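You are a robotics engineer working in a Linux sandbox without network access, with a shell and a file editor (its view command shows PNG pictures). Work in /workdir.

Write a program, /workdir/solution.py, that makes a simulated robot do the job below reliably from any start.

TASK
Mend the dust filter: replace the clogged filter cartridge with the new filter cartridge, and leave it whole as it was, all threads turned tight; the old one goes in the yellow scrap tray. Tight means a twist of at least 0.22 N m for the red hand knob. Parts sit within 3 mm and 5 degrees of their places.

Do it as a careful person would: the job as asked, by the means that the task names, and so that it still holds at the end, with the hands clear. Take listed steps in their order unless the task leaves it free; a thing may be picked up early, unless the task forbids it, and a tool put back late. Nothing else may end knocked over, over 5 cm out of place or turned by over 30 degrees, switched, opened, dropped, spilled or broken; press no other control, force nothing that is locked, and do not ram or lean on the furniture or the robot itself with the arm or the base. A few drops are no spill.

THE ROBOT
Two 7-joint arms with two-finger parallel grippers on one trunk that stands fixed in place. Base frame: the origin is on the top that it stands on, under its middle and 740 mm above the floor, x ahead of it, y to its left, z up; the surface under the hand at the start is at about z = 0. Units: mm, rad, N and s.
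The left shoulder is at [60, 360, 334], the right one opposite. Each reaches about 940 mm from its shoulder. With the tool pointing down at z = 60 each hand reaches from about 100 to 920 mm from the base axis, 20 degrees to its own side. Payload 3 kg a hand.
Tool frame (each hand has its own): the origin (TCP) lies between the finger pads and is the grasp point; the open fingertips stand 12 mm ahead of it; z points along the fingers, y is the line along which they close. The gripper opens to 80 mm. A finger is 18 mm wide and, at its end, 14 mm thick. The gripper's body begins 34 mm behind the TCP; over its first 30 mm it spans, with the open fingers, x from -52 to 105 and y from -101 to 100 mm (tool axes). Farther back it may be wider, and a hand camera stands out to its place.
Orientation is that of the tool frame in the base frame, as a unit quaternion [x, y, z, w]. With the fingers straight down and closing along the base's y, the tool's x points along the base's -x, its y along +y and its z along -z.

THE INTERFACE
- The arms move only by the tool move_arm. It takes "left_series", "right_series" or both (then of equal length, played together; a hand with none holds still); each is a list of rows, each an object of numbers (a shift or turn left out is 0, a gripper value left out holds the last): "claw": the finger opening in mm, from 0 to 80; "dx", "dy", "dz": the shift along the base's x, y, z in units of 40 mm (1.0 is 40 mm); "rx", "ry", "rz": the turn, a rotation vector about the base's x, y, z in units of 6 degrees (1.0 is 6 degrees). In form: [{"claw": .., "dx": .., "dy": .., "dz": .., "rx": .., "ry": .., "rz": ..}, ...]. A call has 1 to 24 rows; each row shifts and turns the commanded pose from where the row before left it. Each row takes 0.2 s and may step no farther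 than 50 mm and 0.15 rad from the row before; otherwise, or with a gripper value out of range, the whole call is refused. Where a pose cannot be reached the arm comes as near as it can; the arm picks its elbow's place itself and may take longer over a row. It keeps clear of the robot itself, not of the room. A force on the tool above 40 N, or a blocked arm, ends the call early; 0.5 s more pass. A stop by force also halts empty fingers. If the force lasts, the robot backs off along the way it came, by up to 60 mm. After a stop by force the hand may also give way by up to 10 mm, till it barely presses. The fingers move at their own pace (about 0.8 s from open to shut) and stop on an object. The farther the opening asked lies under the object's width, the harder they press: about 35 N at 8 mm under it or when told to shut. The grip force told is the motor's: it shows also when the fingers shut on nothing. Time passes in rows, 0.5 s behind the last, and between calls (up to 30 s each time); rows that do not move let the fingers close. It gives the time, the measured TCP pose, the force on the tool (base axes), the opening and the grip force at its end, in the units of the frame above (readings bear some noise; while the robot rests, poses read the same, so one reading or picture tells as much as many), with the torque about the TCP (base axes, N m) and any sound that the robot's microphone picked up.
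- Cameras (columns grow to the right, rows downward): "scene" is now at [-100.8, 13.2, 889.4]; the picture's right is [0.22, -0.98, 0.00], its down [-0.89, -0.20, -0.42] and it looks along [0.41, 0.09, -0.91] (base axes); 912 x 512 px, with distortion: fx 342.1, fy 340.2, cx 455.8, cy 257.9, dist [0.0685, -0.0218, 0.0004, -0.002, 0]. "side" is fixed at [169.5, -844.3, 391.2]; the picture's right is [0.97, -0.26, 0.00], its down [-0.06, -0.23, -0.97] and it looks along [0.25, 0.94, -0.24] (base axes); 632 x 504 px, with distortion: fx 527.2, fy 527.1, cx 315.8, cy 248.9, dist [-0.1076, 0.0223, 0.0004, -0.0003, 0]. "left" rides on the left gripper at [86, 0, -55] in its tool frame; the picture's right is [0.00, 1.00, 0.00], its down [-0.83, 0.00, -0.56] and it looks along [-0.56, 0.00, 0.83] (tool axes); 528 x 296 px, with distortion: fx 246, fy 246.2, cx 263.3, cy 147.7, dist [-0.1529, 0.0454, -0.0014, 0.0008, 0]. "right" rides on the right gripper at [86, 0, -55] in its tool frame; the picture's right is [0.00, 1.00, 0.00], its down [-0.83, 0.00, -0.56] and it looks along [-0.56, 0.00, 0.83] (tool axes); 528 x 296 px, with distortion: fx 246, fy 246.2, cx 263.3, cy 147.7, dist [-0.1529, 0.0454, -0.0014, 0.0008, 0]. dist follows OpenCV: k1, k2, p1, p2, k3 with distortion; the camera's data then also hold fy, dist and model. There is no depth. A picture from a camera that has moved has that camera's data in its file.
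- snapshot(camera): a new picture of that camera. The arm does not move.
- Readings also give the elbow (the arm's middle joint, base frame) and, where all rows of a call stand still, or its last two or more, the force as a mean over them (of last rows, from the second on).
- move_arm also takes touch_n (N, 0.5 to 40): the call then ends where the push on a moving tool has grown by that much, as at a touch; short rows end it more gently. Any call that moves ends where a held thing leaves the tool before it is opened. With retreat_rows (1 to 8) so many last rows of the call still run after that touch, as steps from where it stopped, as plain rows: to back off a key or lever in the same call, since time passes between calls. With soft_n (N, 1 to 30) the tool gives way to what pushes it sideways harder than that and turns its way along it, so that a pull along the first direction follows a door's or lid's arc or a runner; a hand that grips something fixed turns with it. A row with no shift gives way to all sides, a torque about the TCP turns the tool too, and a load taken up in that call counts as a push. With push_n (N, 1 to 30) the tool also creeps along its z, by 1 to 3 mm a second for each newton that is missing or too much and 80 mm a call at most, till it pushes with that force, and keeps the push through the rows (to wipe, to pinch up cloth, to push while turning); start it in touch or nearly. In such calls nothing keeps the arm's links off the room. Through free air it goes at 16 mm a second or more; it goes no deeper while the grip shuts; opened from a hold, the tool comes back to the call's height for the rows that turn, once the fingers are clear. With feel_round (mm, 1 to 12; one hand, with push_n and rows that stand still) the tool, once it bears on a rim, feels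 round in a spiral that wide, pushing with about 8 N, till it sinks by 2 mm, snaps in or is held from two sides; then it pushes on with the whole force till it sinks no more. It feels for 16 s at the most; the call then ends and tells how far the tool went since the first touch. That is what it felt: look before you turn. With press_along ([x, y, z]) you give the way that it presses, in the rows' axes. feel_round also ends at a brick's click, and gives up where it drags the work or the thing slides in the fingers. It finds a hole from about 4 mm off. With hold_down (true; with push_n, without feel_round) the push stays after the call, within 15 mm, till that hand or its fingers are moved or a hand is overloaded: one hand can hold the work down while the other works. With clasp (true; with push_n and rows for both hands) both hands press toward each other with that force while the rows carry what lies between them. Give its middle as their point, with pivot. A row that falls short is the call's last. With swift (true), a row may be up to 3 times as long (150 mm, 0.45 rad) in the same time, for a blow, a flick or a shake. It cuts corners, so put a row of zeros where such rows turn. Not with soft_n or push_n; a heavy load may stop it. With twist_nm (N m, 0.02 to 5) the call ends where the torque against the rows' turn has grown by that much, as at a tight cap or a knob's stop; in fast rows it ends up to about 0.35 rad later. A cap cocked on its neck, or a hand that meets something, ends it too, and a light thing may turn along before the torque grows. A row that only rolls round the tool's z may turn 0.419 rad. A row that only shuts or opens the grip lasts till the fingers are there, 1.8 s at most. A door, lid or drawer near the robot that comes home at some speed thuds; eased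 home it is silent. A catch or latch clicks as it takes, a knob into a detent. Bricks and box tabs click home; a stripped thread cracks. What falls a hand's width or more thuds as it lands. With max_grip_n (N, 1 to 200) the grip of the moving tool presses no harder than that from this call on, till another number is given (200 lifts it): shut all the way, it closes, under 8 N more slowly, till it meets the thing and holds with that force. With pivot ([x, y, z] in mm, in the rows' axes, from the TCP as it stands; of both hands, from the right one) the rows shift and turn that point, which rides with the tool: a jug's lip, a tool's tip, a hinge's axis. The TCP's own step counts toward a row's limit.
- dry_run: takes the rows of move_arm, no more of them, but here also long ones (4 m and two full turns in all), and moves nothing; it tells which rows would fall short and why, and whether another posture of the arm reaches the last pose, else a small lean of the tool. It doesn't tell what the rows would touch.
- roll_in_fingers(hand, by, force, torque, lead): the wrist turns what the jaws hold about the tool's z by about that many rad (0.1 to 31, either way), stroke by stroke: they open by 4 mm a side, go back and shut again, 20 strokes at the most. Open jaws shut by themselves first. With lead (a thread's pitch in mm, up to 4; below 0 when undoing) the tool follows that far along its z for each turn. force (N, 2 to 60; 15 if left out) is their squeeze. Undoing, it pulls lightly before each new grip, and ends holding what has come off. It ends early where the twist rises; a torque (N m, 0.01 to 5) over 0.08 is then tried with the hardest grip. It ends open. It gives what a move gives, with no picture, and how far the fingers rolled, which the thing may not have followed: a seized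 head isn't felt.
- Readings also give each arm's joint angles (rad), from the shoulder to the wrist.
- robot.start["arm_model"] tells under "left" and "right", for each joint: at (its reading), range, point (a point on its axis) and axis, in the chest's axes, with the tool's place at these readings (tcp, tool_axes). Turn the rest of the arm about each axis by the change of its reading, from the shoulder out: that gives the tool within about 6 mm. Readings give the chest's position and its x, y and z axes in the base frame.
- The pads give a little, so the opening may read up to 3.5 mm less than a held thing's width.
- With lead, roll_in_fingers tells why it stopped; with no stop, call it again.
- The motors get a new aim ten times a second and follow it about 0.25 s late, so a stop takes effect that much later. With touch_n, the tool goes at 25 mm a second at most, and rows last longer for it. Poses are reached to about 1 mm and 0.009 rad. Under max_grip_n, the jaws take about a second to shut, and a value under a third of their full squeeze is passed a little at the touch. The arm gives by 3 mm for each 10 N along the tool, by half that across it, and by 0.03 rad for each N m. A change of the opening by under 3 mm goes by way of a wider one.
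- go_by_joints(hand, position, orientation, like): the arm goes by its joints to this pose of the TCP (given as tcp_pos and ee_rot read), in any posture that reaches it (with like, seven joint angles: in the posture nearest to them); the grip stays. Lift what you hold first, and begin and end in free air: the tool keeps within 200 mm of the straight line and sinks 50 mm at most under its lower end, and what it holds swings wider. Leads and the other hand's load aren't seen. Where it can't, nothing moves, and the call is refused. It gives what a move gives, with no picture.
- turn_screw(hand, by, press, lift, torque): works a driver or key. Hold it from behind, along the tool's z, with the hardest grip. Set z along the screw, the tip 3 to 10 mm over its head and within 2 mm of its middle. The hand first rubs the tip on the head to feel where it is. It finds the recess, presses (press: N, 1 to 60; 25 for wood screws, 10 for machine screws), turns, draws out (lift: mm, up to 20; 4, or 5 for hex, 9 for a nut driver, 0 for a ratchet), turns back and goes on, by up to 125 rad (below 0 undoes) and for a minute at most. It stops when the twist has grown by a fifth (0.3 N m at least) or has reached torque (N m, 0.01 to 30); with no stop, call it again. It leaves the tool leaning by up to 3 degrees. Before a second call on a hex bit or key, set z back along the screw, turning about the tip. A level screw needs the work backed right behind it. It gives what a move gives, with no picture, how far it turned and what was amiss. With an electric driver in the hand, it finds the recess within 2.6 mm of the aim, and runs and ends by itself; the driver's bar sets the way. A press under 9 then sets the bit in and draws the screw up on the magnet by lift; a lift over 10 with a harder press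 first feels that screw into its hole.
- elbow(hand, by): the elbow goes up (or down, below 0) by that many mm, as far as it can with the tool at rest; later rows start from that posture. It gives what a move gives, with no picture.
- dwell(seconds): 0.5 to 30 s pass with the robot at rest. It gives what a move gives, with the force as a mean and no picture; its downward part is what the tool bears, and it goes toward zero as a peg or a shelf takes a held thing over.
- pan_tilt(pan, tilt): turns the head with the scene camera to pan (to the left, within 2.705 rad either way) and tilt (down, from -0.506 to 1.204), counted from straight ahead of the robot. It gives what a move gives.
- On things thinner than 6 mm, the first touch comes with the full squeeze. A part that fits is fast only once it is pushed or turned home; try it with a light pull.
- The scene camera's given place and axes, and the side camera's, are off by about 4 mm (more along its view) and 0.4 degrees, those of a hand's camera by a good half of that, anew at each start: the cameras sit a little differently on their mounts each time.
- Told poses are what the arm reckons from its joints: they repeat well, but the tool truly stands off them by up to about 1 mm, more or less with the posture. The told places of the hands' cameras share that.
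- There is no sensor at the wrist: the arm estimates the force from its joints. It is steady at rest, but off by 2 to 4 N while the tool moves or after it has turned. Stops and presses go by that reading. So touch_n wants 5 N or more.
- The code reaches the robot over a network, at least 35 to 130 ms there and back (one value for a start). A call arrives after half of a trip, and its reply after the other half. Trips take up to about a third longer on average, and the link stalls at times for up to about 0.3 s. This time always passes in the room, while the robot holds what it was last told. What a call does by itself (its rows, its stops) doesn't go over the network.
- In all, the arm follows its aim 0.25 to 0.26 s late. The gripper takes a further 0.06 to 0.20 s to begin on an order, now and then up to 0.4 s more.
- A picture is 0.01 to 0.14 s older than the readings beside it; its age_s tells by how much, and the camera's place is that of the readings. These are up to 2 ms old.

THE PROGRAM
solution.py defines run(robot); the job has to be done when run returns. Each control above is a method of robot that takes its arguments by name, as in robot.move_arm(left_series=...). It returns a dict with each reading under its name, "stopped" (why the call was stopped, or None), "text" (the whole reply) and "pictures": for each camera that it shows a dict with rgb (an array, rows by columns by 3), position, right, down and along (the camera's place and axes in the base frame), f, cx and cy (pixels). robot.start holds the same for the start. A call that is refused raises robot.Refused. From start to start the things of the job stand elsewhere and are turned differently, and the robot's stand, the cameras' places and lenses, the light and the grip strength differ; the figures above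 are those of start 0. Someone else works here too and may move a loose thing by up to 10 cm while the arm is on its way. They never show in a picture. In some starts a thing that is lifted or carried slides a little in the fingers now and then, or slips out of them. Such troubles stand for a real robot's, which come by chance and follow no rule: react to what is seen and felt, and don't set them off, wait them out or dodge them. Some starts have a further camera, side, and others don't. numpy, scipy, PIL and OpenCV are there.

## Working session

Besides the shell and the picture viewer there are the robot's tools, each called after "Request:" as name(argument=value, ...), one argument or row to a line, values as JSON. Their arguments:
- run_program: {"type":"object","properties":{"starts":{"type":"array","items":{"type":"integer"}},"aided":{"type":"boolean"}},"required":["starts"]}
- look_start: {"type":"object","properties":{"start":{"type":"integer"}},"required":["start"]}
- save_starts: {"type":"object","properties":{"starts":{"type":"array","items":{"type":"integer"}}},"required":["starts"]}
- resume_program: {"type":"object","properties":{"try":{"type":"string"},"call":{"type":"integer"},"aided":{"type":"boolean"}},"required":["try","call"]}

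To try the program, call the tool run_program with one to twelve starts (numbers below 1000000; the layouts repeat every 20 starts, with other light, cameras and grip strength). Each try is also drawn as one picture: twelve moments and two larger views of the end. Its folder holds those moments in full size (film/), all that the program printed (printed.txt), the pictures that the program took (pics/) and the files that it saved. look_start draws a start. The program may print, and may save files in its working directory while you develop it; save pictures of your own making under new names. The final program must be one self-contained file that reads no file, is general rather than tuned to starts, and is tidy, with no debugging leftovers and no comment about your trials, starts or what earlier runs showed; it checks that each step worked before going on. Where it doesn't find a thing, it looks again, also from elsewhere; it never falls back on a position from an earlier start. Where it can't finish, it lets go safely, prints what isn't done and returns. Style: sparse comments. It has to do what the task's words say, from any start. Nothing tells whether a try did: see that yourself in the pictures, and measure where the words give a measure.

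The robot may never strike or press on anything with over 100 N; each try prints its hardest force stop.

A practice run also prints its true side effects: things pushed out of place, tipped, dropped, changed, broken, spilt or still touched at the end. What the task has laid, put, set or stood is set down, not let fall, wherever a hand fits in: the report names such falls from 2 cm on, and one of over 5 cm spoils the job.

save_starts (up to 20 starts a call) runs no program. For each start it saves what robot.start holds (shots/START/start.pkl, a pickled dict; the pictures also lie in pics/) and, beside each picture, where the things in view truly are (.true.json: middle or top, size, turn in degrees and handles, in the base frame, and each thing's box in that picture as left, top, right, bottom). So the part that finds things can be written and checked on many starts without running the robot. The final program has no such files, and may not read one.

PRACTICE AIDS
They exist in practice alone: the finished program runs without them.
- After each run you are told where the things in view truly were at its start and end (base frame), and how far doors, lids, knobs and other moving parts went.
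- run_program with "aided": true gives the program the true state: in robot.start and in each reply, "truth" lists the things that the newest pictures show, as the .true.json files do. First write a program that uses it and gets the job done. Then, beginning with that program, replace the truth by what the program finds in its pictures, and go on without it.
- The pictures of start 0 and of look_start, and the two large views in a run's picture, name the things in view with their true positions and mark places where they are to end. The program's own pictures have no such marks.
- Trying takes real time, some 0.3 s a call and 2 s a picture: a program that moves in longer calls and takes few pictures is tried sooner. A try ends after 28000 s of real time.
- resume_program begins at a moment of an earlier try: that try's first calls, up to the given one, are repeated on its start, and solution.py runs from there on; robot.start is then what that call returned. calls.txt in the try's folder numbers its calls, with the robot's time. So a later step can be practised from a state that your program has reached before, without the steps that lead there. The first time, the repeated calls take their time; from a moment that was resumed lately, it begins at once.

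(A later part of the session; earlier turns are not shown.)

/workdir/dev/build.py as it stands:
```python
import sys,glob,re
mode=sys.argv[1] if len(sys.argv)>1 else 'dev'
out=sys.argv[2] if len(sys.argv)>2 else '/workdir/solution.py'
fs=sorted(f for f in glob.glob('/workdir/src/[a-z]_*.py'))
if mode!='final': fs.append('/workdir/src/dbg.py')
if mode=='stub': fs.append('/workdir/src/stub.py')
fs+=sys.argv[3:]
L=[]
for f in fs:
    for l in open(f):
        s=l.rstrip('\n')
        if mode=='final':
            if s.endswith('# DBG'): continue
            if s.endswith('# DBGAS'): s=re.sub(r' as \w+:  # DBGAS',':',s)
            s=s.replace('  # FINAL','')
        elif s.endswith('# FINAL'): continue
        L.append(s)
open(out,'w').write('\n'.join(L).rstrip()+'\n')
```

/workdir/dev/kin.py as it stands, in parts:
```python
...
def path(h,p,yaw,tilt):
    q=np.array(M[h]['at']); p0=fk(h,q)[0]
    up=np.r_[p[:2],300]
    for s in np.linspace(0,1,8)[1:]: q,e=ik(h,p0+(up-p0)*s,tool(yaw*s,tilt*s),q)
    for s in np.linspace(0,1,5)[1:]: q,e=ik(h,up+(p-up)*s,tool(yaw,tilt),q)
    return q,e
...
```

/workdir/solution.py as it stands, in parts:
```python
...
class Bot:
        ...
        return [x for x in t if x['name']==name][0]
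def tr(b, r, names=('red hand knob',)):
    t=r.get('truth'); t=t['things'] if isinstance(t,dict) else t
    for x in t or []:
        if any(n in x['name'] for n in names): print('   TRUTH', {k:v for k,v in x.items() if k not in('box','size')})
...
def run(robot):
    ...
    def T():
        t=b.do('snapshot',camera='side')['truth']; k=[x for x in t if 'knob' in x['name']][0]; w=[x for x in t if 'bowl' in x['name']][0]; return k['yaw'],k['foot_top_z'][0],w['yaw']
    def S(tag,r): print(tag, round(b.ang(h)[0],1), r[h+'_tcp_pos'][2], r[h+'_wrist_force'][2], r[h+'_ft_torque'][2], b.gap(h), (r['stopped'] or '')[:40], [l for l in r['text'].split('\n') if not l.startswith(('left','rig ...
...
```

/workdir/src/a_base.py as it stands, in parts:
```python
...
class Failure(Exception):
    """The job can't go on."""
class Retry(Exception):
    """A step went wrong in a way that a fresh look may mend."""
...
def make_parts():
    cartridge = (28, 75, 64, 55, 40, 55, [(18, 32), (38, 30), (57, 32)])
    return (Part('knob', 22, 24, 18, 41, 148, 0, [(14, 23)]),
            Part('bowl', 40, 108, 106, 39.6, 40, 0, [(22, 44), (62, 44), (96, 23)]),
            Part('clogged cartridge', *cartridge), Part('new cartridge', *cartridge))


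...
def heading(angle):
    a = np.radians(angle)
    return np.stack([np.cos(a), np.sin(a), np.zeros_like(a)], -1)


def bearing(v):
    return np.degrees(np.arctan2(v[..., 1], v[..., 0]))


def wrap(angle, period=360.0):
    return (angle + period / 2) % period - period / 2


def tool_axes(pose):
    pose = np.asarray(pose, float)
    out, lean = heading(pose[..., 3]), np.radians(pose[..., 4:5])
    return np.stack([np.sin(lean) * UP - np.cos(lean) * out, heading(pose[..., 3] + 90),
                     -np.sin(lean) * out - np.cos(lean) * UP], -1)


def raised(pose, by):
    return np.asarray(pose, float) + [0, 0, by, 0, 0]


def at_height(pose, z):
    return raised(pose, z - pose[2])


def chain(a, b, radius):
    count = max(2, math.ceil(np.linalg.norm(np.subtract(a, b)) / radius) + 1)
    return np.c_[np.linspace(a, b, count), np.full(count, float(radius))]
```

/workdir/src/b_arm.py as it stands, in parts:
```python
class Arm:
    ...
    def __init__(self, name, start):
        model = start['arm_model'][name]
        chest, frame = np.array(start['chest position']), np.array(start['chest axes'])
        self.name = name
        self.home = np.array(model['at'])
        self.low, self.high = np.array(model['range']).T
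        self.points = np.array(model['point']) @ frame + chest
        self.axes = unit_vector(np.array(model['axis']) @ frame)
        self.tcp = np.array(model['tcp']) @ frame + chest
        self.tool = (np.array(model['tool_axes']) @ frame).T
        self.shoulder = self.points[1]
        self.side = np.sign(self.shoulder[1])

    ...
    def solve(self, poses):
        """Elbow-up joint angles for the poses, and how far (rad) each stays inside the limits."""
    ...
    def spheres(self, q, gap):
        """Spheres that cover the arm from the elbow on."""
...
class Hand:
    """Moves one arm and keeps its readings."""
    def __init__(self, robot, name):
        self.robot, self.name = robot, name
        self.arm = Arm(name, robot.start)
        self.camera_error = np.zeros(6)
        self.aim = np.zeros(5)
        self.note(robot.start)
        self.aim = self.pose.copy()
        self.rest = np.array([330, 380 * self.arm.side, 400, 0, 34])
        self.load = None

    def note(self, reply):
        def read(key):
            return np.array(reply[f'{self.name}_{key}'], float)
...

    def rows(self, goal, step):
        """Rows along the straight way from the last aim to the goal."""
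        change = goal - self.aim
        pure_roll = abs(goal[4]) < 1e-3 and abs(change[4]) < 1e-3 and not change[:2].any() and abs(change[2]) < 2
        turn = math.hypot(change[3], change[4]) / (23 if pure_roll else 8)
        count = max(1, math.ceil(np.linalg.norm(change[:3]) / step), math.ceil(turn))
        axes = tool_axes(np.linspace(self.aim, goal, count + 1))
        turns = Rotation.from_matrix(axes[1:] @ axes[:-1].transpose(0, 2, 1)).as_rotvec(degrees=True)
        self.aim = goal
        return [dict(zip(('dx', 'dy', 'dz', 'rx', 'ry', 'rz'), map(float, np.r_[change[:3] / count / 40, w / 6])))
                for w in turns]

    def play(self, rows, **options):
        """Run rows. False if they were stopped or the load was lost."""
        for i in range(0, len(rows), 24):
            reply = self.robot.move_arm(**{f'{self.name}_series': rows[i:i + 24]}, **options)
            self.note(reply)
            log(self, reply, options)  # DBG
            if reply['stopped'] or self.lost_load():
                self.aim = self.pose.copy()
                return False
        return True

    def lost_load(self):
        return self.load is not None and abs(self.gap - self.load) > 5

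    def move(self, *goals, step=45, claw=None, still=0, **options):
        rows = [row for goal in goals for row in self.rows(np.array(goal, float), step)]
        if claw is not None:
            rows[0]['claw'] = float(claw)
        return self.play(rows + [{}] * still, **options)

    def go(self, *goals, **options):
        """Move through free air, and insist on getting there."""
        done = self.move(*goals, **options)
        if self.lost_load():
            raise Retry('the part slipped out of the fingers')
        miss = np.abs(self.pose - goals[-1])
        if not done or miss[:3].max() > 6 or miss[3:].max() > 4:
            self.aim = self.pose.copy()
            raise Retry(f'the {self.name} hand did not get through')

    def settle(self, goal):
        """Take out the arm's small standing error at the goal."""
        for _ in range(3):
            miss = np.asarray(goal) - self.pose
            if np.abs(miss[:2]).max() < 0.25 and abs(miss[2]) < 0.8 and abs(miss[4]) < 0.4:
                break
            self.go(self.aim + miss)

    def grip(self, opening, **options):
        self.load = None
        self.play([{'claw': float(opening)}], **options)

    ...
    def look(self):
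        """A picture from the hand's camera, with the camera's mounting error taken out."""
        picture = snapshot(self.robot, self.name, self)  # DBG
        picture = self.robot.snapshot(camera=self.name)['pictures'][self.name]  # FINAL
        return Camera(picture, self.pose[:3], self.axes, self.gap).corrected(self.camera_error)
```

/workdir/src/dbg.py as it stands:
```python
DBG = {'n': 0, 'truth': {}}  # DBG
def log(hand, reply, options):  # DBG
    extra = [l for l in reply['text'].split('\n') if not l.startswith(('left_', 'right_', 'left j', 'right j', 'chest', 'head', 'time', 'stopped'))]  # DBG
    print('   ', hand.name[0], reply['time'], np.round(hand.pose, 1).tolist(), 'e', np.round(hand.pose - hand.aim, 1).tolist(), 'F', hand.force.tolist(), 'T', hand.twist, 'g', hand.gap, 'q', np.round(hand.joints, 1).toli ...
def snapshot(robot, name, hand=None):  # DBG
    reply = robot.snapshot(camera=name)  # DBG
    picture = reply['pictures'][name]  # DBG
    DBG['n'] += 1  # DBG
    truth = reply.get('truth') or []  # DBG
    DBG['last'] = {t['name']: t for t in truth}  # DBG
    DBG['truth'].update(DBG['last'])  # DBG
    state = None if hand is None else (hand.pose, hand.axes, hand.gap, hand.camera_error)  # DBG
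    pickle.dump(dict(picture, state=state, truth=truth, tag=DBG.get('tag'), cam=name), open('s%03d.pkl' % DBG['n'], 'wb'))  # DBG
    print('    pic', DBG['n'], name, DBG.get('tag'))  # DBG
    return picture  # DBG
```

```bash
cd /workdir; python3 - <<'E'
import re
s=open('src/b_arm.py').read()
s=s.replace("""        self.note(robot.start)
        self.aim = self.pose.copy()
""","""        self.note(robot.start)
        self.aim_here()
""")
s=s.replace("""    def rows(self, goal, step):""","""    def aim_here(self):
        self.aim, self.aim_axes = self.pose.copy(), self.axes

    def rows(self, goal, step):""")
s=s.replace("""        pure_roll = abs(goal[4]) < 1e-3 and abs(change[4]) < 1e-3 and not change[:2].any() and abs(change[2]) < 2
        turn = math.hypot(change[3], change[4]) / (23 if pure_roll else 8)
""","""        pure_roll = (np.allclose(self.aim_axes[:, 2], -UP, atol=1e-3)
                     and np.allclose(change[[0, 1, 4]], 0) and abs(change[2]) < 1.5)
        turn = math.hypot(change[3], change[4]) / (23 if pure_roll else 7.5)
""")
s=s.replace("""        turns = Rotation.from_matrix(axes[1:] @ axes[:-1].transpose(0, 2, 1)).as_rotvec(degrees=True)
        self.aim = goal
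""","""        axes[0] = self.aim_axes
        turns = Rotation.from_matrix(axes[1:] @ axes[:-1].transpose(0, 2, 1)).as_rotvec(degrees=True)
        self.aim, self.aim_axes = goal, axes[-1]
""")
s=s.replace("""            if reply['stopped'] or self.lost_load():
                self.aim = self.pose.copy()
""","""            if reply['stopped'] or self.lost_load():
                self.aim_here()
""")
s=s.replace("""            self.aim = self.pose.copy()
            raise Retry""","""            self.aim_here()
            raise Retry""")
s=s.replace("""        self.note(reply)
        self.aim = self.pose.copy()
""","""        self.note(reply)
        self.aim_here()
""")
s=s.replace("""            miss = np.asarray(goal) - self.pose
            if np.abs(miss[:2]).max() < 0.25 and abs(miss[2]) < 0.8 and abs(miss[4]) < 0.4:
                break
            self.go(self.aim + miss)""","""            miss = goal[:3] - self.pose[:3]
            if np.abs(miss[:2]).max() < 0.25 and abs(miss[2]) < 1:
                break
            self.go(self.aim + np.r_[miss, 0, 0])""")
s=s.replace("""        self.points = np.array(model['point'])""","""        self.low[5] = 0.15  # short of the wrist's flip
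        self.points = np.array(model['point'])""")
open('src/b_arm.py','w').write(s)
E
cat > src/e_plan.py <<'E'
class Bench:
    """What stands where, and the choice of poses and ways that keep clear of it."""

    def __init__(self, hands):
        self.hands = hands
        self.parts = make_parts()
        self.unit = None
        self.tray = None

    def tray_corners(self):
        along, across = heading(self.tray[2]), heading(self.tray[2] + 90)
        return np.array([np.r_[self.tray[:2], 0] + (a * TRAY_SIZE[0] * along + b * TRAY_SIZE[1] * across) / 2
                         for a, b in ((1, 1), (-1, 1), (-1, -1), (1, -1))])

    def in_tray(self, point, margin=0.0):
        offset = np.asarray(point)[..., :2] - self.tray[:2]
        local = np.abs(offset @ np.array([heading(self.tray[2])[:2], heading(self.tray[2] + 90)[:2]]).T)
        return np.all(local < TRAY_SIZE / 2 + margin, -1)

    def obstacles(self, hand, skip=None, at_unit=False):
        """Spheres round everything but the hand's own arm, the part `skip` and, if so, the unit's axis."""
        u = self.unit
        found = [[(0, 0, 22, 52), (45, 0, 75, 35)], chain((0, 0, 80), (-105, 0, 880), 32)]
        for s in (-1, 1):
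            hose = u + np.array([(0, 0, 22), (0, s * 100, 22), (35, s * 135, 20), (135, s * 135, 12)])
            found += [chain(a, b, 16) for a, b in zip(hose, hose[1:])]
            found += [chain(u + (s * 42, -55, 0), u + (s * 42, 55, 0), 9),
                      chain(u + (-42, s * 55, 0), u + (42, s * 55, 0), 9)]
        found.append(np.c_[u + 28 * heading(np.arange(0, 360, 30)) + 22 * UP, np.full(12, 22)])
        corners = self.tray_corners() + (TRAY_RIM - 12) * UP
        found += [chain(a, b, 12) for a, b in zip(corners, np.roll(corners, 1, 0))]
        for other in self.hands:
            found.append(chain(other.arm.shoulder * (0.7, 1, 0.1), other.arm.shoulder, 90))
            if other is not hand:
                found.append(other.rest_spheres)
        if not at_unit:
            found.append(chain(u + 45 * UP, u + (ROD_TOP - 6) * UP, 8))
        found += [p.spheres() for p in self.parts
                  if p is not skip and p.foot is not None and not (at_unit and p.mounted)]
        return np.vstack(found)

    def clearance(self, spheres, obstacles, table=True):
        """Least room (mm) round each set of spheres: to obstacles, leaflet, walls and table."""
        centres, radii = spheres[..., :3], spheres[..., 3]
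        squares = (centres ** 2).sum(-1)[..., None] - 2 * centres @ obstacles[:, :3].T + (obstacles[:, :3] ** 2).sum(1)
        room = (np.sqrt(np.maximum(squares, 0)) - obstacles[:, 3]).min(-1)
        x, y, z = np.moveaxis(centres - self.unit, -1, 0)
        leaflet = np.maximum((140 + 0.72 * z - x) / 1.23, z - 265)
        room = np.minimum.reduce([room, leaflet, 390 - x, 600 - y])
        if table:
            room = np.minimum(room, np.where(z > radii, 3 * (z - radii) + 20 + radii, z))
        return (room - radii).min(-1)

    def rate(self, hand, point, lean, obstacles, yaws=None, gap=80):
        """Poses of the hand round a point, and how good each is (below 0: no good)."""
        if yaws is None:
            yaws = bearing(point - hand.arm.shoulder) + np.arange(-210, 211, 10.0)
        poses = np.c_[np.tile(point, (len(yaws), 1)), yaws, np.full(len(yaws), float(lean))]
        over = poses.copy()
        over[:, 2] = TRAVEL_HEIGHT
        q, margin = hand.arm.solve(np.vstack([poses, over]))
        room = self.clearance(hand.arm.spheres(q, gap), obstacles).reshape(2, -1).min(0)
        margin = np.minimum(margin, 2.0 - np.abs(q[:, 4])).reshape(2, -1).min(0)
        ease = np.minimum(np.minimum(room / 45, margin / 0.55), 1)
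        score = ease + 0.002 * np.minimum(room, 80) + 0.1 * margin
        return poses, np.where((room > 2) & (margin > 0.1), score, -1.0)

    def route(self, hand, part, start, end):
        """The lowest clear way for the held part, as poses from above start to above end."""
        at_unit = min(np.linalg.norm((p[:3] - self.unit)[:2]) for p in (start, end)) < 12
        obstacles = self.obstacles(hand, part, at_unit)
        shoulder = hand.arm.shoulder
        count = 2 + int(max(np.linalg.norm((end - start)[:2]) / 28, abs(end[3] - start[3]) / 7))
        way = np.linspace(start, end, count)
        reach = np.linspace(*(np.linalg.norm((p[:3] - shoulder)[:2]) for p in (start, end)), count)
        swing = np.linspace(*(bearing(p[:3] - shoulder) for p in (start, end)), count)
        way[:, :2] = (shoulder + reach[:, None] * heading(swing))[:, :2]
        lowest = max(start[2] + 15, end[2] + 15, ROD_TOP + 14 + part.grip if at_unit else 0)
        best = None
        for height in np.arange(lowest, TRAVEL_HEIGHT + 40, 15):
            way[:, 2] = height
            q, margin = hand.arm.solve(way)
            load = np.array([part.spheres(p[:3] - part.grip * UP, UP) for p in way])
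            room = np.minimum(self.clearance(hand.arm.spheres(q, part.width), obstacles),
                              self.clearance(load, obstacles, table=False)).min()
            if room > 18:
                return way
            if best is None or room > best[0]:
                best = room, way.copy()
        if best[0] < 0:
            raise Retry('there is no clear way')
        return best[1]

    def free_spots(self, part, hand, near, keep_clear=()):
        """Places on the table where the part could stand, the best first."""
        x, y = np.meshgrid(np.arange(-260, 130, 20.0), np.arange(-380, 381, 20.0))
        spots = self.unit + np.c_[x.ravel(), y.ravel(), np.zeros(x.size)]
        reach = np.linalg.norm((spots - hand.arm.shoulder)[:, :2], axis=1)
        least = 340 if part.lean == 0 else 200
        spots = spots[(reach > least) & (reach < 640) & (spots[:, 0] > 40) & ~self.in_tray(spots)]
        obstacles = np.vstack([self.obstacles(hand, part), *keep_clear])
        room = self.clearance(np.array([part.spheres(s, UP) for s in spots]), obstacles, table=False)
        cost = np.linalg.norm((spots - near)[:, :2], axis=1) - 5 * np.minimum(room, 60)
        return [spots[i] for i in np.argsort(cost) if room[i] > 10]


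E
python3 - <<'E'
s=open('/workdir/src/b_arm.py').read()
s=s.replace("""        self.load = None

    def note""","""        self.rest_spheres = self.arm.spheres(self.arm.solve(self.rest)[0], 80)[0]
        self.load = None

    def note""",1)
open('/workdir/src/b_arm.py','w').write(s)
E
cat > src/f_job.py <<'E'
class Job:
    def __init__(self, robot):
        self.robot = robot
        self.left, self.right = Hand(robot, 'left'), Hand(robot, 'right')
        self.hands = (self.right, self.left)
        self.bench = Bench(self.hands)
        self.knob, self.bowl, self.old, self.new = self.bench.parts
        self.turner, self.stroke_yaw = None, 0.0
        self.holding = None

    def steps(self):
        return [('find the filter, the tray and the new cartridge', self.survey),
                ('take the knob off', self.take_knob_off),
                ('take the bowl off', lambda: self.set_aside(self.bowl)),
                ('put the clogged cartridge in the tray', self.scrap_old),
                ('fit the new cartridge', lambda: self.fit(self.new)),
                ('put the bowl back', lambda: self.fit(self.bowl)),
                ('screw the knob on and tighten it', self.put_knob_on),
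                ('clear the hands', self.withdraw)]

    # Moving about

    def travel(self, hand, goal):
        """Bring the empty hand to the goal, by way of the travel height unless it is close by."""
        change = np.abs(goal - hand.pose)
        if change[:2].max() > 45 or change[3] > 100 or change[4] > 2:
            if hand.pose[2] < TRAVEL_HEIGHT - 5:
                hand.go(at_height(hand.aim, TRAVEL_HEIGHT))
            over = at_height(goal, max(goal[2], TRAVEL_HEIGHT))
            joints = hand.arm.solve(over)[0][0]
            sweep = hand.arm.spheres(np.linspace(hand.joints, joints, 20), 80)
            clear = self.bench.clearance(sweep, self.bench.obstacles(hand)).min() > 10
            if not (clear and hand.swing(over, joints)):
                hand.go(over)
        elif goal[2] > hand.pose[2]:
            hand.go(at_height(hand.aim, goal[2]))
        hand.go(at_height(goal, hand.aim[2]), goal, step=35, claw=80)

    def take_turn(self, hand):
        for other in self.hands:
            if other is not hand and np.abs(other.pose - other.rest).max() > 15:
                self.travel(other, other.rest)

    def withdraw(self):
        self.take_turn(None)

    # Choosing grasps

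    def grasps(self, part, hand, lean):
        obstacles = self.bench.obstacles(hand, part, part.mounted)
        point = part.foot + part.grip * UP
        yaws = None
        if part is self.knob:
            radial = bearing(point - hand.arm.shoulder)
            yaws = radial + wrap(part.spin - radial, 36) + np.arange(-216, 217, 36.0)
        return self.bench.rate(hand, point, lean, obstacles, yaws)

    def plan(self, part, place, hands, leans, end_yaw=None):
        """The best hand, grasp and end pose to stand the part at the place, or None."""
        best = (0, None)
        at_unit = np.linalg.norm((place - self.bench.unit)[:2]) < 12
        for hand in hands:
            obstacles = self.bench.obstacles(hand, part, at_unit)
            for lean in leans:
                starts, first = self.grasps(part, hand, lean)
                ends, second = self.bench.rate(hand, place + part.grip * UP, lean, obstacles, end_yaw)
                both = np.minimum.outer(first, second)
                score = np.where(both > 0, 2 * both + np.add.outer(first, second)
                                 - np.abs(np.subtract.outer(starts[:, 3], ends[:, 3])) / 900, -1)
                score = np.where(both > 0, np.maximum(score, 0.01), -1)
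                i, j = np.unravel_index(score.argmax(), score.shape)
                if score[i, j] > best[0]:
                    best = score[i, j], (hand, starts[i], ends[j])
        print('  plan', part.name, round(best[0], 2), best[1] and (best[1][0].name, np.round(best[1][1]).tolist(), np.round(best[1][2]).tolist()))  # DBG
        return best[1]

    def room_needed(self):
        """Spheres round the hands as they will stand to change the cartridge."""
        needed = []
        tray = np.r_[self.bench.tray[:2], TRAY_FLOOR]
        for part, place in ((self.old, tray), (self.new, self.bench.unit + self.new.seat * UP)):
            plan = part.foot is not None and part.slant < 8 and self.plan(part, place, self.hands, [part.lean])
            if plan:
                arm = plan[0].arm
                needed += list(arm.spheres(arm.solve(np.array(plan[1:]))[0], 80))
        return needed

    def parking(self, part, hand, lean, near, yaw):
        """A pose that stands the part on a free spot, from which it can be fitted later."""
        keep_clear = self.room_needed() if part is self.bowl and not self.new.mounted else []
        taker = self.turner if part.lean == 0 else hand
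        obstacles = self.bench.obstacles(hand, part)
        best = (0, None)
        for rank, spot in enumerate(self.bench.free_spots(part, taker, near, keep_clear)[:40]):
            poses, score = self.bench.rate(hand, spot + part.grip * UP, lean, obstacles)
            score = np.where(score > 0, score + 0.2 - np.abs(poses[:, 3] - yaw) / 2000, -1)
            if score.max() > best[0]:
                best = score.max(), poses[score.argmax()]
            if best[0] > 1.0 - 0.015 * rank:
                break
        if best[1] is None:
            raise Failure(f'there is no room to set the {part.name} down')
        print('  parking', part.name, round(best[0], 2), np.round(best[1]).tolist())  # DBG
        return best[1]

    # Picking and placing

    def approach(self, part, choose):
        """Stand the hand over the part, looking till the part is where the plan takes it to be."""
        for _ in range(5):
            hand, pose, *rest = choose()
            self.take_turn(hand)
            view = raised(pose, 30 if part.lean == 0 else 50)
            view[:3] -= 25 * tool_axes(pose)[:, 2]
            self.travel(hand, view)
            before = part.foot.copy()
            DBG['tag'] = 'approach ' + part.name  # DBG
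            self.locate(part, hand)
            if np.linalg.norm(part.foot - before) < 12:
                pose[:3] = part.foot + part.grip * UP
                if part is self.knob:
                    pose[3] += wrap(part.spin - pose[3], 36)
                return hand, pose, *rest
        raise Retry(f'the {part.name} keeps moving')

    def grasp(self, part, hand, pose):
        hand.go(at_height(pose, hand.aim[2]), raised(pose, 30), step=25)
        if not hand.move(pose, touch_n=10):
            raise Retry(f'the fingers met something on the way to the {part.name}')
        hand.settle(pose)
        hand.grip(0)
        if abs(hand.gap - part.width) > 4:
            raise Retry(f'the fingers missed the {part.name}')
        self.hold(part, hand)

    def hold(self, part, hand):
        hand.load, self.holding = hand.gap, (part, hand)

    def carry(self, part, hand, end):
        """Lift the held part and bring it over the end pose."""
        way = self.bench.route(hand, part, hand.aim, end)
        hand.go(way[0], step=18)
        part.mounted = False
        hand.go(*way[1:])

    def lower(self, hand, end):
        """Lower the load till it touches; returns how far above the end pose that was."""
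        if hand.aim[2] > end[2] + 16:
            hand.go(raised(end, 15), step=20)
        touched = not hand.move(raised(end, -10), touch_n=7)
        if hand.lost_load():
            raise Retry('the part slipped out of the fingers')
        return hand.pose[2] - end[2] if touched else -10.0

    def release(self, part, hand):
        part.foot, part.axis = hand.pose[:3] - part.grip * UP, UP
        hand.grip(80)
        self.holding = None
        hand.go(raised(hand.aim, 45), step=20)

    def put_down(self, part, hand, end, floor=0.0):
        start_yaw = hand.pose[3]
        self.carry(part, hand, end)
        DBG['tag'] = 'held ' + part.name; hand.look()  # DBG
        height = self.lower(hand, end)
        if height > 10:
            raise Retry(f'something is under the {part.name}')
        self.release(part, hand)
        part.foot[2] = floor
        part.spin += end[3] - start_yaw

    def set_aside(self, part):
        def choose():
            options = [(score.max(), hand, poses[score.argmax()])
                       for hand in ([self.turner] if part.mounted else self.hands)
                       for lean in ([part.lean] if part.mounted else (0, 30, 55))
                       for poses, score in [self.grasps(part, hand, lean)]]
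            score, hand, pose = max(options, key=lambda option: option[0])
            if score < 0:
                raise Failure(f'no hand gets at the {part.name}')
            return hand, pose

        hand, pose = self.approach(part, choose)
        end = self.parking(part, hand, pose[4], part.foot, pose[3])
        self.grasp(part, hand, pose)
        DBG['tag'] = 'gripped ' + part.name; hand.look()  # DBG
        self.put_down(part, hand, end)

    def fetch(self, part, place, hands, end_yaw=None):
        """Take the part up so that it can be stood at the place; returns the hand and the end pose."""
        def choose():
            plan = self.plan(part, place, hands, [part.lean], end_yaw)
            if plan is None:
                self.set_aside(part)
                raise Retry(f'the {part.name} had to be moved first')
            return plan

        hand, pose, end = self.approach(part, choose)
        self.grasp(part, hand, pose)
        return hand, end

    def scrap_old(self):
        old = self.old
        hand, end = self.fetch(old, np.r_[self.bench.tray[:2], TRAY_FLOOR], self.hands)
        DBG['tag'] = 'gripped ' + old.name; hand.look()  # DBG
        self.put_down(old, hand, end, TRAY_FLOOR)
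        DBG['tag'] = 'released ' + old.name; hand.look()  # DBG

    def over_rod(self, part, end_yaw=None):
        """Fetch the part and line it up over the rod; returns the hand and the pose that seats it."""
        place = self.bench.unit + part.seat * UP
        hand, end = self.fetch(part, place, [self.turner] if part.lean == 0 else self.hands, end_yaw)
        DBG['tag'] = 'gripped ' + part.name; hand.look()  # DBG
        self.carry(part, hand, end)
        hand.settle(at_height(end, hand.aim[2]))
        DBG['tag'] = 'held ' + part.name; hand.look()  # DBG
        return hand, at_height(hand.aim, end[2])

    def fit(self, part):
        hand, end = self.over_rod(part)
        touched = not hand.move(raised(end, -10), touch_n=8)
        if hand.lost_load():
            raise Retry('the part slipped out of the fingers')
        print('  seat', part.name, touched, hand.pose[2] - end[2])  # DBG
        if hand.pose[2] > end[2] + 2:
            raise Retry(f'the {part.name} did not go home')
        self.release(part, hand)
        part.foot, part.mounted = self.bench.unit + part.seat * UP, True
        DBG['tag'] = 'released ' + part.name; hand.look()  # DBG

    # The knob

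    def choose_turner(self):
        """The hand, and its yaw, with the widest room for a half turn over the knob."""
        best = 0
        for hand in self.hands:
            obstacles = self.bench.obstacles(hand, None, True)
            poses, score = self.bench.rate(hand, self.bench.unit + (self.knob.seat + self.knob.grip) * UP, 0, obstacles)
            good = poses[score > 0.3, 3]
            if len(good) and np.ptp(good) > max(best + 30, 215):
                best, self.turner, self.stroke_yaw = np.ptp(good), hand, (good.min() + good.max()) / 2 - 90
        if self.turner is None:
            raise Failure('no hand can turn the knob')

    def take_knob_off(self):
        knob, hand = self.knob, self.turner
        self.take_turn(hand)
        self.calibrate()
        pose = np.r_[knob.foot + knob.grip * UP, self.stroke_yaw + wrap(knob.spin - self.stroke_yaw, 36), 0]
        self.travel(hand, raised(pose, 40))
        self.grasp(knob, hand, pose)
        DBG['tag'] = 'gripped knob'; hand.look()  # DBG
        for stroke in range(24):
            top = hand.aim + (0, 0, PITCH / 2, 180, 0)
            hand.move(top)
            before = hand.pose[2]
            hand.move(raised(hand.aim, 4))
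            if hand.lost_load():
                raise Retry('the knob slipped out of the fingers')
            if hand.pose[2] > before + 2.6:
                break
            hand.load = self.holding = None
            hand.play(hand.rows(top, 45) + [{'claw': 62.0}] + hand.rows(top - (0, 0, 0, 180, 0), 45))
            if stroke in (0, 5): DBG['tag'] = 'stroke knob'; hand.look()  # DBG
            hand.grip(0)
            self.hold(knob, hand)
        else:
            raise Failure('the knob does not come off')
        print('  strokes', stroke + 1)  # DBG
        knob.spin = hand.pose[3]
        self.put_down(knob, hand, self.parking(knob, hand, 0, self.bench.unit, hand.pose[3] - 90))

    def put_knob_on(self):
        knob = self.knob
        hand, end = self.over_rod(knob, [self.stroke_yaw + 180])
        hand.move(end, touch_n=6)
        print('  knob touch', hand.pose)  # DBG
        if hand.lost_load():
            raise Retry('the knob slipped out of the fingers')
        start = np.r_[end[:2], hand.pose[2] - 2, end[3:]]
        hand.move(start)
        hand.move(start + (0, 0, -PITCH / 2, -180, 0))
        before = hand.pose[2]
        hand.move(raised(hand.aim, 6))
        print('  pull', hand.pose[2] - before)  # DBG
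        hand.move(raised(hand.aim, -4))
        self.holding = hand.load = None
        knob.mounted = True
        for stroke in range(22):
            twist = hand.twist
            hand.grip(62)
            print('  stroke', stroke, twist, hand.twist)  # DBG
            top = hand.aim + (0, 0, 0, 180, 0)
            hand.move(top)
            DBG['tag'] = 'stroke knob'; hand.look()  # DBG
            t = DBG['last']['red hand knob']; print('  truth', t['yaw'], t['foot_top_z'], t['tilt'])  # DBG
            off = wrap(t['yaw'] - hand.pose[3], 36)  # DBG
            if t['foot_top_z'][0] < 148.5 and stroke > 3 and abs(wrap(t['yaw'] - last_yaw + 180)) > 10: break  # DBG
            last_yaw = t['yaw']  # DBG
            hand.grip(0, max_grip_n=15)
            hand.move(at_height(top + (0, 0, 0, -180, 0), max(top[2] - PITCH / 2, knob.seat + knob.grip)))
        hand.move(hand.aim + (0, 0, 0, off, 0))
        hand.grip(0, max_grip_n=200)
        base, gap = hand.twist, hand.gap
        for _ in range(8):
            hand.move(hand.aim - (0, 0, 0, 5, 0), still=2)
            if hand.twist - base > 0.45 or abs(hand.gap - gap) > 0.5:
                break
        twist = hand.twist
        hand.grip(80)
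        print('  final twist', twist - hand.twist)  # DBG
        DBG['tag'] = 'tight knob'; hand.look()  # DBG
        t = DBG['last']['red hand knob']; print('  truth', t['yaw'], t['foot_top_z'], t['tilt'])  # DBG


E
cat > src/stub.py <<'E'
NAMES = {'knob': 'red hand knob', 'bowl': 'filter bowl', 'clogged cartridge': 'clogged filter cartridge', 'new cartridge': 'new filter cartridge'}
def survey(self):
    T = DBG['truth']; T.update({t['name']: t for t in self.robot.start['truth']})
    rows = {h.name + '_series': h.rows(np.array([330, 200 * h.arm.side, 400, 0, 34.]), 45) for h in self.hands}
    n = max(map(len, rows.values()))
    reply = self.robot.move_arm(**{k: v + [{}] * (n - len(v)) for k, v in rows.items()})
    DBG['tag'] = 'survey'
    for h in self.hands:
        h.note(reply); log(h, reply, {}); h.look()
    snapshot(self.robot, 'scene')
    b = self.bench
    b.unit = np.r_[T['filter bowl']['centre'][:2], 0.]
    t = T.get('tray') or T['yellow scrap tray']; b.tray = np.r_[(t.get('top') or t['centre'])[:2], t['yaw']]
    for p in (self.knob, self.bowl, self.old): p.foot, p.mounted = b.unit + p.seat * UP, True
    self.new.foot = np.r_[T['new filter cartridge']['centre'][:2], 0.]
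    self.knob.spin = T['red hand knob']['yaw']
    self.choose_turner()
    print('turner', self.turner.name, self.stroke_yaw)
def calibrate(self):
    h = self.turner
    DBG['tag'] = 'calib'
    for dz, dy in ((70, 180), (35, 90), (35, 0)):
        self.travel(h, np.r_[self.knob.foot + (18 + dz) * UP, self.stroke_yaw + dy, 0]); h.look()
def locate(self, part, hand):
    hand.look()
    t = DBG['truth'][NAMES[part.name]]
    print('  truth', {k: v for k, v in t.items() if k not in ('box', 'size')})
    if t['tilt'] > 8: raise Failure('fallen')
    if not part.mounted:
        part.foot = np.r_[t['centre'][:2], t['foot_top_z'][0]].astype(float); part.spin = t['yaw']
        if part is self.knob: part.foot[:2] += 1.0 * heading(t['yaw'] + 180.)[:2]
Job.survey, Job.calibrate, Job.locate = survey, calibrate, locate
def run(robot):
    job = Job(robot)
    for name, step in job.steps():
        for attempt in range(5):
            print('STEP', name, attempt, job.right.time, job.left.time)
            try:
                step(); break
            except Retry as why:
                print('RETRY', why)
                part, hand = job.holding or (None, None)
                if part is None or not hand.lost_load(): return
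                print('SLIP', part.name, np.round(hand.pose).tolist())
                DBG['tag'] = 'slipped ' + part.name; hand.look()
                job.holding = None; hand.grip(80)
                job.travel(hand, np.array([330, 200 * hand.arm.side, 400, 0, 34.])); hand.look(); snapshot(robot, 'scene')
                t = DBG['truth'][NAMES[part.name]]; print('LANDED', {k: v for k, v in t.items() if k not in ('box', 'size')})
                part.mounted = np.linalg.norm(np.array(t['centre'][:2]) - job.bench.unit[:2]) < 5
                part.foot = np.r_[t['centre'][:2], t['foot_top_z'][0]].astype(float); part.spin = t['yaw']
                if t['tilt'] > 8:
                    for h in job.hands:
                        poses, score = job.bench.rate(h, np.r_[part.foot[:2], 170.], 34, job.bench.obstacles(h))
                        if score.max() > 0.5:
                            job.take_turn(h); good = poses[score > 0.5]
                            for p in (good[0], good[len(good) // 2], good[-1]): job.travel(h, p); h.look()
                            break
                    return
                if not part.mounted and name.startswith('take'): break
                if part.mounted and name.startswith(('fit', 'put the bowl')): break
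            except Exception:
                print(traceback.format_exc()); return
    print('DONE', job.right.time)
E
python3 dev/build.py stub; cat > dev/tplan.py <<'E'
import sys,pickle,json,glob,time,types
sys.path.insert(0,'/workdir')
import numpy as np
import solution as S
for s in range(20):
    st=pickle.load(open(f'/workdir/shots/{s}/start.pkl','rb'))
    T={}
    for f in glob.glob(f'/workdir/shots/{s}/pics/*.true.json'):
        for t in json.load(open(f))['things']: T[t['name']]=t
    t0=time.time()
    j=S.Job(types.SimpleNamespace(start=st)); b=j.bench
    b.unit=np.r_[T['filter bowl']['centre'][:2],0.]; t=T.get('tray') or T['yellow scrap tray']; b.tray=np.r_[(t.get('top') or t['centre'])[:2],t['yaw']]
    for p in (j.knob,j.bowl,j.old): p.foot,p.mounted=b.unit+p.seat*S.UP,True
    j.new.foot=np.r_[T['new filter cartridge']['centre'][:2],0.]
    j.choose_turner(); print(s,b.unit,j.turner.name,round(j.stroke_yaw))
    e=j.parking(j.knob,j.turner,0,b.unit,j.stroke_yaw+90); j.knob.foot=np.r_[e[:2],0]; j.knob.mounted=False
    e=j.parking(j.bowl,j.turner,0,b.unit,j.stroke_yaw+90); j.bowl.foot=np.r_[e[:2],0]; j.bowl.mounted=False
    print('   t',round(time.time()-t0,1))
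E
OMP_NUM_THREADS=1 python3 dev/tplan.py 2>&1 | cut -c1-150 | head -130
```

```text
0 [327.  12.   0.] right 9
  parking knob 0.56 [187.0, 132.0, 18.0, 96.0, 0.0]
  plan clogged cartridge 3.17 ('left', [327.0, 12.0, 104.0, 27.0, 55.0], [316.0, 268.0, 68.0, 30.0, 55.0])
  plan new cartridge 3.86 ('right', [254.0, -293.0, 64.0, 19.0, 55.0], [327.0, 12.0, 104.0, 24.0, 55.0])
  parking bowl 0.76 [207.0, 52.0, 106.0, 120.0, 0.0]
   t 1.7
1 [327. -88.   0.] right 1
  parking knob 0.94 [367.0, 172.0, 18.0, 70.0, 0.0]
  plan clogged cartridge 3.21 ('right', [327.0, -88.0, 104.0, -14.0, 55.0], [180.0, 151.0, 68.0, -23.0, 55.0])
  plan new cartridge 2.66 ('right', [278.0, -199.0, 64.0, -43.0, 55.0], [327.0, -88.0, 104.0, -34.0, 55.0])
  parking bowl 0.67 [227.0, -8.0, 106.0, 95.0, 0.0]
   t 0.9
2 [227. -38.   0.] right 18
  parking knob 0.69 [147.0, 182.0, 18.0, 81.0, 0.0]
  plan clogged cartridge 2.94 ('left', [227.0, -38.0, 104.0, -87.0, 55.0], [282.0, 290.0, 68.0, -78.0, 55.0])
  plan new cartridge 4.21 ('left', [199.0, -266.0, 64.0, 33.0, 55.0], [227.0, -38.0, 104.0, 23.0, 55.0])
  parking bowl 0.87 [167.0, 102.0, 106.0, 157.0, 0.0]
   t 1.3
3 [277. -88.   0.] right 6
  parking knob 0.81 [337.0, 152.0, 18.0, 132.0, 0.0]
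  plan clogged cartridge 3.27 ('right', [277.0, -88.0, 104.0, 21.0, 55.0], [139.0, 177.0, 68.0, -8.0, 55.0])
  plan new cartridge 2.15 ('right', [193.0, -229.0, 64.0, -25.0, 55.0], [277.0, -88.0, 104.0, -19.0, 55.0])
  parking bowl 1.06 [277.0, 232.0, 106.0, 100.0, 0.0]
   t 0.9
4 [277.  12.   0.] right 15
  parking knob 0.77 [277.0, 232.0, 18.0, 60.0, 0.0]
  plan clogged cartridge 3.01 ('right', [277.0, 12.0, 104.0, 20.0, 55.0], [127.0, 155.0, 68.0, 13.0, 55.0])
  plan new cartridge 3.94 ('left', [247.0, -203.0, 64.0, 18.0, 55.0], [277.0, 12.0, 104.0, 22.0, 55.0])
  parking bowl 0.61 [157.0, -8.0, 106.0, 145.0, 0.0]
   t 0.9
5 [327. -88.   0.] right 1
Traceback (most recent call last):
  File "/workdir/dev/tplan.py", line 16, in <module>
    e=j.parking(j.knob,j.turner,0,b.unit,j.stroke_yaw+90); j.knob.foot=np.r_[e[:2],0]; j.knob.mounted=False
  File "/workdir/solution.py", line 517, in parking
    raise Failure(f'there is no room to set the {part.name} down')
solution.Failure: there is no room to set the knob down
```

```bash
cd /workdir; cat > dev/t1.py <<'E'
import sys,pickle,types
sys.path.insert(0,'/workdir')
import numpy as np, solution as S
np.set_printoptions(precision=2,suppress=True,linewidth=150)
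st=pickle.load(open(f'/workdir/shots/0/start.pkl','rb'))
a=S.Arm('right',st)
for z in (18,106,166,300):
  for r in (280,300,320,340,360,380,400,450,500,600,700):
    q,m=a.solve([60+r,-360,z,40,0]); print(z,r,q[0],m)
E
python3 dev/t1.py; grep -h "q \[" runs/006*/printed.txt runs/009*/printed.txt runs/01[0-2]*/printed.txt | cut -c1-200 | head -20; grep -n "joint angles" runs/009_start0/calls.txt | head -3; head -c 600 runs/009_start0/calls.txt
```

```text
18 280 [ 0.05  0.23 -0.17  3.01 -0.42 -0.11 -0.39] [-1.]
18 300 [-0.    0.25 -0.06  2.96 -0.24 -0.07 -0.53] [-1.]
18 320 [-0.03  0.27 -0.03  2.91 -0.2  -0.04 -0.55] [-1.]
18 340 [-0.04  0.3  -0.    2.85 -0.16 -0.   -0.58] [-1.]
18 360 [-0.04  0.32  0.01  2.79 -0.11  0.03 -0.62] [-1.]
18 380 [-0.03  0.34  0.01  2.73 -0.07  0.07 -0.65] [-1.]
18 400 [-0.02  0.37  0.01  2.67 -0.05  0.1  -0.66] [-1.]
18 450 [-0.02  0.43  0.01  2.52 -0.03  0.19 -0.68] [0.04]
18 500 [-0.01  0.51  0.01  2.35 -0.02  0.28 -0.68] [0.13]
18 600 [-0.01  0.68  0.01  1.99 -0.01  0.48 -0.69] [0.33]
18 700 [-0.    0.91  0.    1.53 -0.01  0.71 -0.7 ] [0.56]
106 280 [-0.   -0.24  0.    3.1   0.    0.28 -0.7 ] [-1.]
106 300 [-0.   -0.17  0.    3.04  0.    0.28 -0.7 ] [0.]
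106 320 [-0.   -0.12  0.    2.97  0.    0.29 -0.7 ] [0.06]
106 340 [-0.   -0.07  0.    2.91  0.    0.3  -0.7 ] [0.12]
106 360 [-0.   -0.03  0.    2.85  0.    0.32 -0.7 ] [0.17]
106 380 [-0.    0.02  0.    2.79  0.    0.33 -0.7 ] [0.18]
106 400 [-0.    0.06  0.    2.73 -0.    0.35 -0.7 ] [0.2]
106 450 [-0.    0.16  0.    2.57 -0.    0.41 -0.7 ] [0.26]
106 500 [-0.    0.27  0.    2.4  -0.    0.47 -0.7 ] [0.32]
106 600 [-0.    0.48  0.    2.03 -0.    0.63 -0.7 ] [0.48]
106 700 [-0.    0.74  0.    1.58 -0.    0.83 -0.7 ] [0.68]
166 280 [-0.   -0.53  0.    3.09  0.    0.59 -0.7 ] [-1.]
166 300 [-0.   -0.45  0.    3.03  0.    0.56 -0.7 ] [0.01]
166 320 [-0.   -0.37  0.    2.97  0.    0.55 -0.7 ] [0.07]
166 340 [-0.   -0.3   0.    2.91  0.    0.54 -0.7 ] [0.13]
166 360 [-0.   -0.24  0.    2.85  0.    0.54 -0.7 ] [0.19]
166 380 [-0.   -0.18  0.    2.78  0.    0.54 -0.7 ] [0.25]
166 400 [-0.   -0.13  0.    2.72  0.    0.55 -0.7 ] [0.32]
166 450 [-0.    0.    0.    2.56  0.    0.58 -0.7 ] [0.43]
166 500 [-0.    0.13  0.    2.4  -0.    0.62 -0.7 ] [0.47]
166 600 [-0.    0.37  0.    2.03 -0.    0.75 -0.7 ] [0.6]
166 700 [-0.    0.64  0.    1.57 -0.    0.93 -0.7 ] [0.78]
300 280 [-0.   -0.87  0.    2.9   0.    1.12 -0.7 ] [0.14]
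300 300 [-0.   -0.79  0.    2.85  0.    1.08 -0.7 ] [0.19]
300 320 [-0.   -0.7   0.    2.8   0.    1.04 -0.7 ] [0.24]
300 340 [-0.   -0.63  0.    2.75  0.    1.02 -0.7 ] [0.29]
300 360 [-0.   -0.55  0.    2.7   0.    1.   -0.7 ] [0.34]
300 380 [-0.   -0.48  0.    2.64  0.    0.98 -0.7 ] [0.39]
300 400 [-0.   -0.41  0.    2.59  0.    0.97 -0.7 ] [0.45]
300 450 [-0.   -0.25  0.    2.44  0.    0.96 -0.7 ] [0.6]
300 500 [-0.   -0.1   0.    2.28  0.    0.97 -0.7 ] [0.76]
300 600 [-0.    0.18  0.    1.92 -0.    1.04 -0.7 ] [0.89]
300 700 [-0.    0.5   0.    1.44 -0.    1.19 -0.7 ] [1.04]
r press t 401.7 [327.4, 12.6, 175.7] F [3.8, 4.9, 0.7] T [-0.08, -0.07, 0.15] gap 41.6 35.1 q [-0.6, 1.4, 1.7, 2.4, -1.4, 1.5, -2.4] 
r turn [168.4   0. ] t 402.9 [328.3, 11.7, 174.6] F [2.9, 1.9, -4.2] T [-0.18, -0.13, -0.13] gap 41.6 35.0 q [-0.6, 1.3, 1.6, 2.4, -1.4, 1.4, -1.1] 
r turn [96.2 -0.1] t 404.2 [327.2, 10.5, 174.4] F [1.9, -3.7, -2.3] T [0.05, -0.11, 0.07] gap 41.6 34.9 q [-0.6, 1.2, 1.6, 2.4, -1.3, 1.3, 0.1] 
r turn [24.1 -0.1] t 405.6 [325.9, 11.2, 174.1] F [-0.4, -0.1, -1.2] T [-0.11, 0.13, 0.38] gap 41.6 34.8 q [-0.6, 1.1, 1.6, 2.4, -1.2, 1.2, 1.3] 
r turn [-47.5  -0.2] t 407.6 [326.2, 12.8, 173.9] F [0.8, 5.2, 0.1] T [0.01, 0.36, 0.25] gap 41.6 35.0 q [-0.6, 0.3, 1.5, 2.5, -0.4, 0.7, 2.1] 
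r pull t 408.9 [326.2, 12.8, 173.9] F [-0.9, 4.9, -1.4] T [0.01, 0.05, -0.06] gap 41.6 35.1 q [-0.6, 0.2, 1.5, 2.5, -0.4, 0.6, 2.1] stopped in row 3 (right hand): the force on the tool changed by as m
1 1.4 s move_arm
2 4.4 s move_arm
3 6.0 s move_arm
4 6.9 s move_arm
5 44.8 s roll_in_fingers
6 44.9 s snapshot
7 45.0 s snapshot
8 82.5 s roll_in_fingers
9 82.6 s snapshot
10 82.7 s snapshot
11 121.6 s roll_in_fingers
12 121.7 s snapshot
13 121.8 s snapshot
14 160.8 s roll_in_fingers
15 160.9 s snapshot
16 161.0 s snapshot
17 199.7 s roll_in_fingers
18 223.2 s roll_in_fingers
19 223.3 s snapshot
20 246.8 s roll_in_fingers
21 246.9 s snapshot
22 255.9 s roll_in_fingers
23 256.1 s snapshot
24 256.2 s snapshot
25 258.0 s move_arm
26 258.1 s snapshot
27 263.7 s move_arm
28 265.3 s move_arm
29 265.
```

```bash
cd /workdir; sed -i 's/self.low\[5\] = 0.15 /self.low[5] = -0.3 /' src/b_arm.py; python3 dev/build.py stub; OMP_NUM_THREADS=1 python3 dev/tplan.py 2>&1 | cut -c1-150 | sed 's/\.0//g; s/cartridge//' | grep -v "   t " | head -130
```

```text
0 [327.  12.   0.] right 9
  parking knob 1.1 [187, 52, 18, -17, 0]
  plan clogged  3.17 ('left', [327, 12, 104, 27, 55], [316, 268, 68, 30, 55])
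  plan new  3.86 ('right', [254, -293, 64, 19, 55], [327, 12, 104, 24, 55])
  parking bowl 15 [107, 152, 106, 95, 0]
1 [327. -88.   0.] right 1
  parking knob 1.12 [367, 152, 18, 229, 0]
  plan clogged  3.21 ('right', [327, -88, 104, -14, 55], [180, 151, 68, -23, 55])
  plan new  2.66 ('right', [278, -199, 64, -43, 55], [327, -88, 104, -34, 55])
  parking bowl 0.83 [227, -8, 106, 95, 0]
2 [227. -38.   0.] right 18
  parking knob 14 [127, 102, 18, 192, 0]
  plan clogged  2.94 ('left', [227, -38, 104, -87, 55], [282, 290, 68, -78, 55])
  plan new  4.21 ('left', [199, -266, 64, 33, 55], [227, -38, 104, 23, 55])
  parking bowl 1.4 [207, 142, 106, 114, 0]
3 [277. -88.   0.] right 6
  parking knob 0.88 [317, 132, 18, 142, 0]
  plan clogged  3.27 ('right', [277, -88, 104, 21, 55], [139, 177, 68, -8, 55])
  plan new  2.15 ('right', [193, -229, 64, -25, 55], [277, -88, 104, -19, 55])
  parking bowl 1.14 [297, 212, 106, 97, 0]
4 [277.  12.   0.] right 15
  parking knob 0.81 [277, 232, 18, 60, 0]
  plan clogged  31 ('right', [277, 12, 104, 20, 55], [127, 155, 68, 13, 55])
  plan new  3.94 ('left', [247, -203, 64, 18, 55], [277, 12, 104, 22, 55])
  parking bowl 0.72 [137, 12, 106, 148, 0]
5 [327. -88.   0.] right 1
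  parking knob 0.9 [187, 12, 18, 41, 0]
  plan clogged  3.15 ('left', [327, -88, 104, -119, 55], [249, 175, 68, -74, 55])
  plan new  3.88 ('left', [208, -281, 64, 33, 55], [327, -88, 104, 31, 55])
  parking bowl 1.41 [407, 132, 106, 135, 0]
6 [277. -38.   0.] right 11
  parking knob 18 [157, 82, 18, 198, 0]
  plan clogged  3.23 ('left', [277, -38, 104, -41, 55], [292, 247, 68, -46, 55])
  plan new  3.32 ('right', [243, -328, 64, 30, 55], [277, -38, 104, 36, 55])
  parking bowl 0.99 [97, 182, 106, 96, 0]
7 [327. -88.   0.] right 1
  parking knob 0.84 [207, -8, 18, 97, 0]
  plan clogged  3.2 ('right', [327, -88, 104, -24, 55], [238, 159, 68, -29, 55])
  plan new  4.72 ('right', [314, -463, 64, -52, 55], [327, -88, 104, 26, 55])
  parking bowl 1.42 [407, 132, 106, 45, 0]
8 [327. 112.   0.] right 15
  parking knob 1.14 [187, 112, 18, 25, 0]
  plan clogged  3.18 ('left', [327, 112, 104, -33, 55], [329, 418, 68, -28, 55])
  plan new  4.76 ('left', [190, -194, 64, 13, 55], [327, 112, 104, -23, 55])
  parking bowl 11 [207, 252, 106, 106, 0]
9 [327.  12.   0.] right 9
  parking knob 0.96 [167, 32, 18, 215, 0]
  plan clogged  2.99 ('right', [327, 12, 104, -16, 55], [219, 235, 68, -15, 55])
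  plan new  4.2 ('right', [337, -219, 64, -43, 55], [327, 12, 104, -36, 55])
  parking bowl 0.98 [107, 112, 106, 104, 0]
10 [227. -38.   0.] right 18
  parking knob 15 [127, 102, 18, 192, 0]
  plan clogged  2.83 ('left', [227, -38, 104, -37, 55], [296, 260, 68, -103, 55])
  plan new  1.92 ('left', [97, -99, 64, -65, 55], [227, -38, 104, -87, 55])
  parking bowl 1.38 [147, 182, 106, 111, 0]
11 [327. -38.   0.] right 5
  parking knob 1.12 [207, 62, 18, -9, 0]
  plan clogged  3.18 ('left', [327, -38, 104, -46, 55], [362, 262, 68, -78, 55])
  plan new  3.65 ('right', [256, -353, 64, 12, 55], [327, -38, 104, 20, 55])
  parking bowl 1.37 [127, 162, 106, 93, 0]
12 [327. -88.   0.] right 1
  parking knob 0.84 [207, -8, 18, 97, 0]
  plan clogged  3.29 ('right', [327, -88, 104, -24, 55], [246, 157, 68, -20, 55])
  plan new  2.93 ('left', [43, -160, 64, 8, 55], [327, -88, 104, 21, 55])
  parking bowl 0.97 [127, 52, 106, 71, 0]
13 [327. -88.   0.] right 1
  parking knob 0.87 [207, 12, 18, 108, 0]
  plan clogged  3.14 ('right', [327, -88, 104, -24, 55], [232, 179, 68, -38, 55])
  plan new  3.73 ('left', [265, -215, 64, -190, 55], [327, -88, 104, -149, 55])
  parking bowl 1.42 [387, 152, 106, 87, 0]
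14 [277. -88.   0.] right 6
  parking knob 1.14 [297, 152, 18, 155, 0]
  plan clogged  3.33 ('right', [277, -88, 104, 51, 55], [134, 102, 68, 51, 55])
  plan new  2.41 ('left', [129, -172, 64, -3, 55], [277, -88, 104, -14, 55])
  parking bowl 1.11 [277, 232, 106, 100, 0]
15 [327.  12.   0.] right 9
  parking knob 1.1 [187, 52, 18, -17, 0]
  plan clogged  3.15 ('left', [327, 12, 104, -93, 55], [379, 308, 68, -99, 55])
  plan new  4.57 ('right', [322, -315, 64, 40, 55], [327, 12, 104, 44, 55])
  parking bowl 1.44 [207, 172, 106, 95, 0]
16 [327.  12.   0.] right 9
  parking knob 1.1 [187, 52, 18, -17, 0]
  plan clogged  3.15 ('left', [327, 12, 104, -103, 55], [403, 328, 68, -105, 55])
  plan new  4.65 ('left', [217, -249, 64, 34, 55], [327, 12, 104, 27, 55])
  parking bowl 1.44 [227, 172, 106, 93, 0]
17 [327.  12.   0.] right 9
  parking knob 1.1 [187, 52, 18, -17, 0]
  plan clogged  3.19 ('left', [327, 12, 104, -52, 55], [299, 294, 68, -55, 55])
  plan new  4.53 ('left', [168, -252, 64, 30, 55], [327, 12, 104, 28, 55])
  parking bowl 15 [107, 152, 106, 95, 0]
18 [227. -38.   0.] right 18
  parking knob 1.13 [127, 122, 18, 12, 0]
  plan clogged  35 ('left', [227, -38, 104, -37, 55], [267, 237, 68, -41, 55])
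  plan new  3.59 ('left', [230, -248, 64, 26, 55], [227, -38, 104, 23, 55])
  parking bowl 0.89 [127, 42, 106, 191, 0]
19 [327.  12.   0.] right 9
  parking knob 0.96 [167, 32, 18, 215, 0]
  plan clogged  3.21 ('left', [327, 12, 104, -33, 55], [252, 228, 68, -35, 55])
  plan new  4.71 ('right', [325, -250, 64, 43, 55], [327, 12, 104, 44, 55])
  parking bowl 13 [107, 132, 106, 95, 0]
```

```bash
cd /workdir; python3 - <<'E'
s=open('src/e_plan.py').read()
s=s.replace("""        score = ease + 0.002 * np.minimum(room, 80) + 0.1 * margin
""","""        stretch = max(np.linalg.norm((point - hand.arm.shoulder)[:2]) - 480, 0)
        score = (ease + 0.002 * np.minimum(room, 80) + 0.1 * margin) / (1 + stretch / 500)
""")
open('src/e_plan.py','w').write(s)
E
python3 dev/build.py stub
```

```text
(no output)
```

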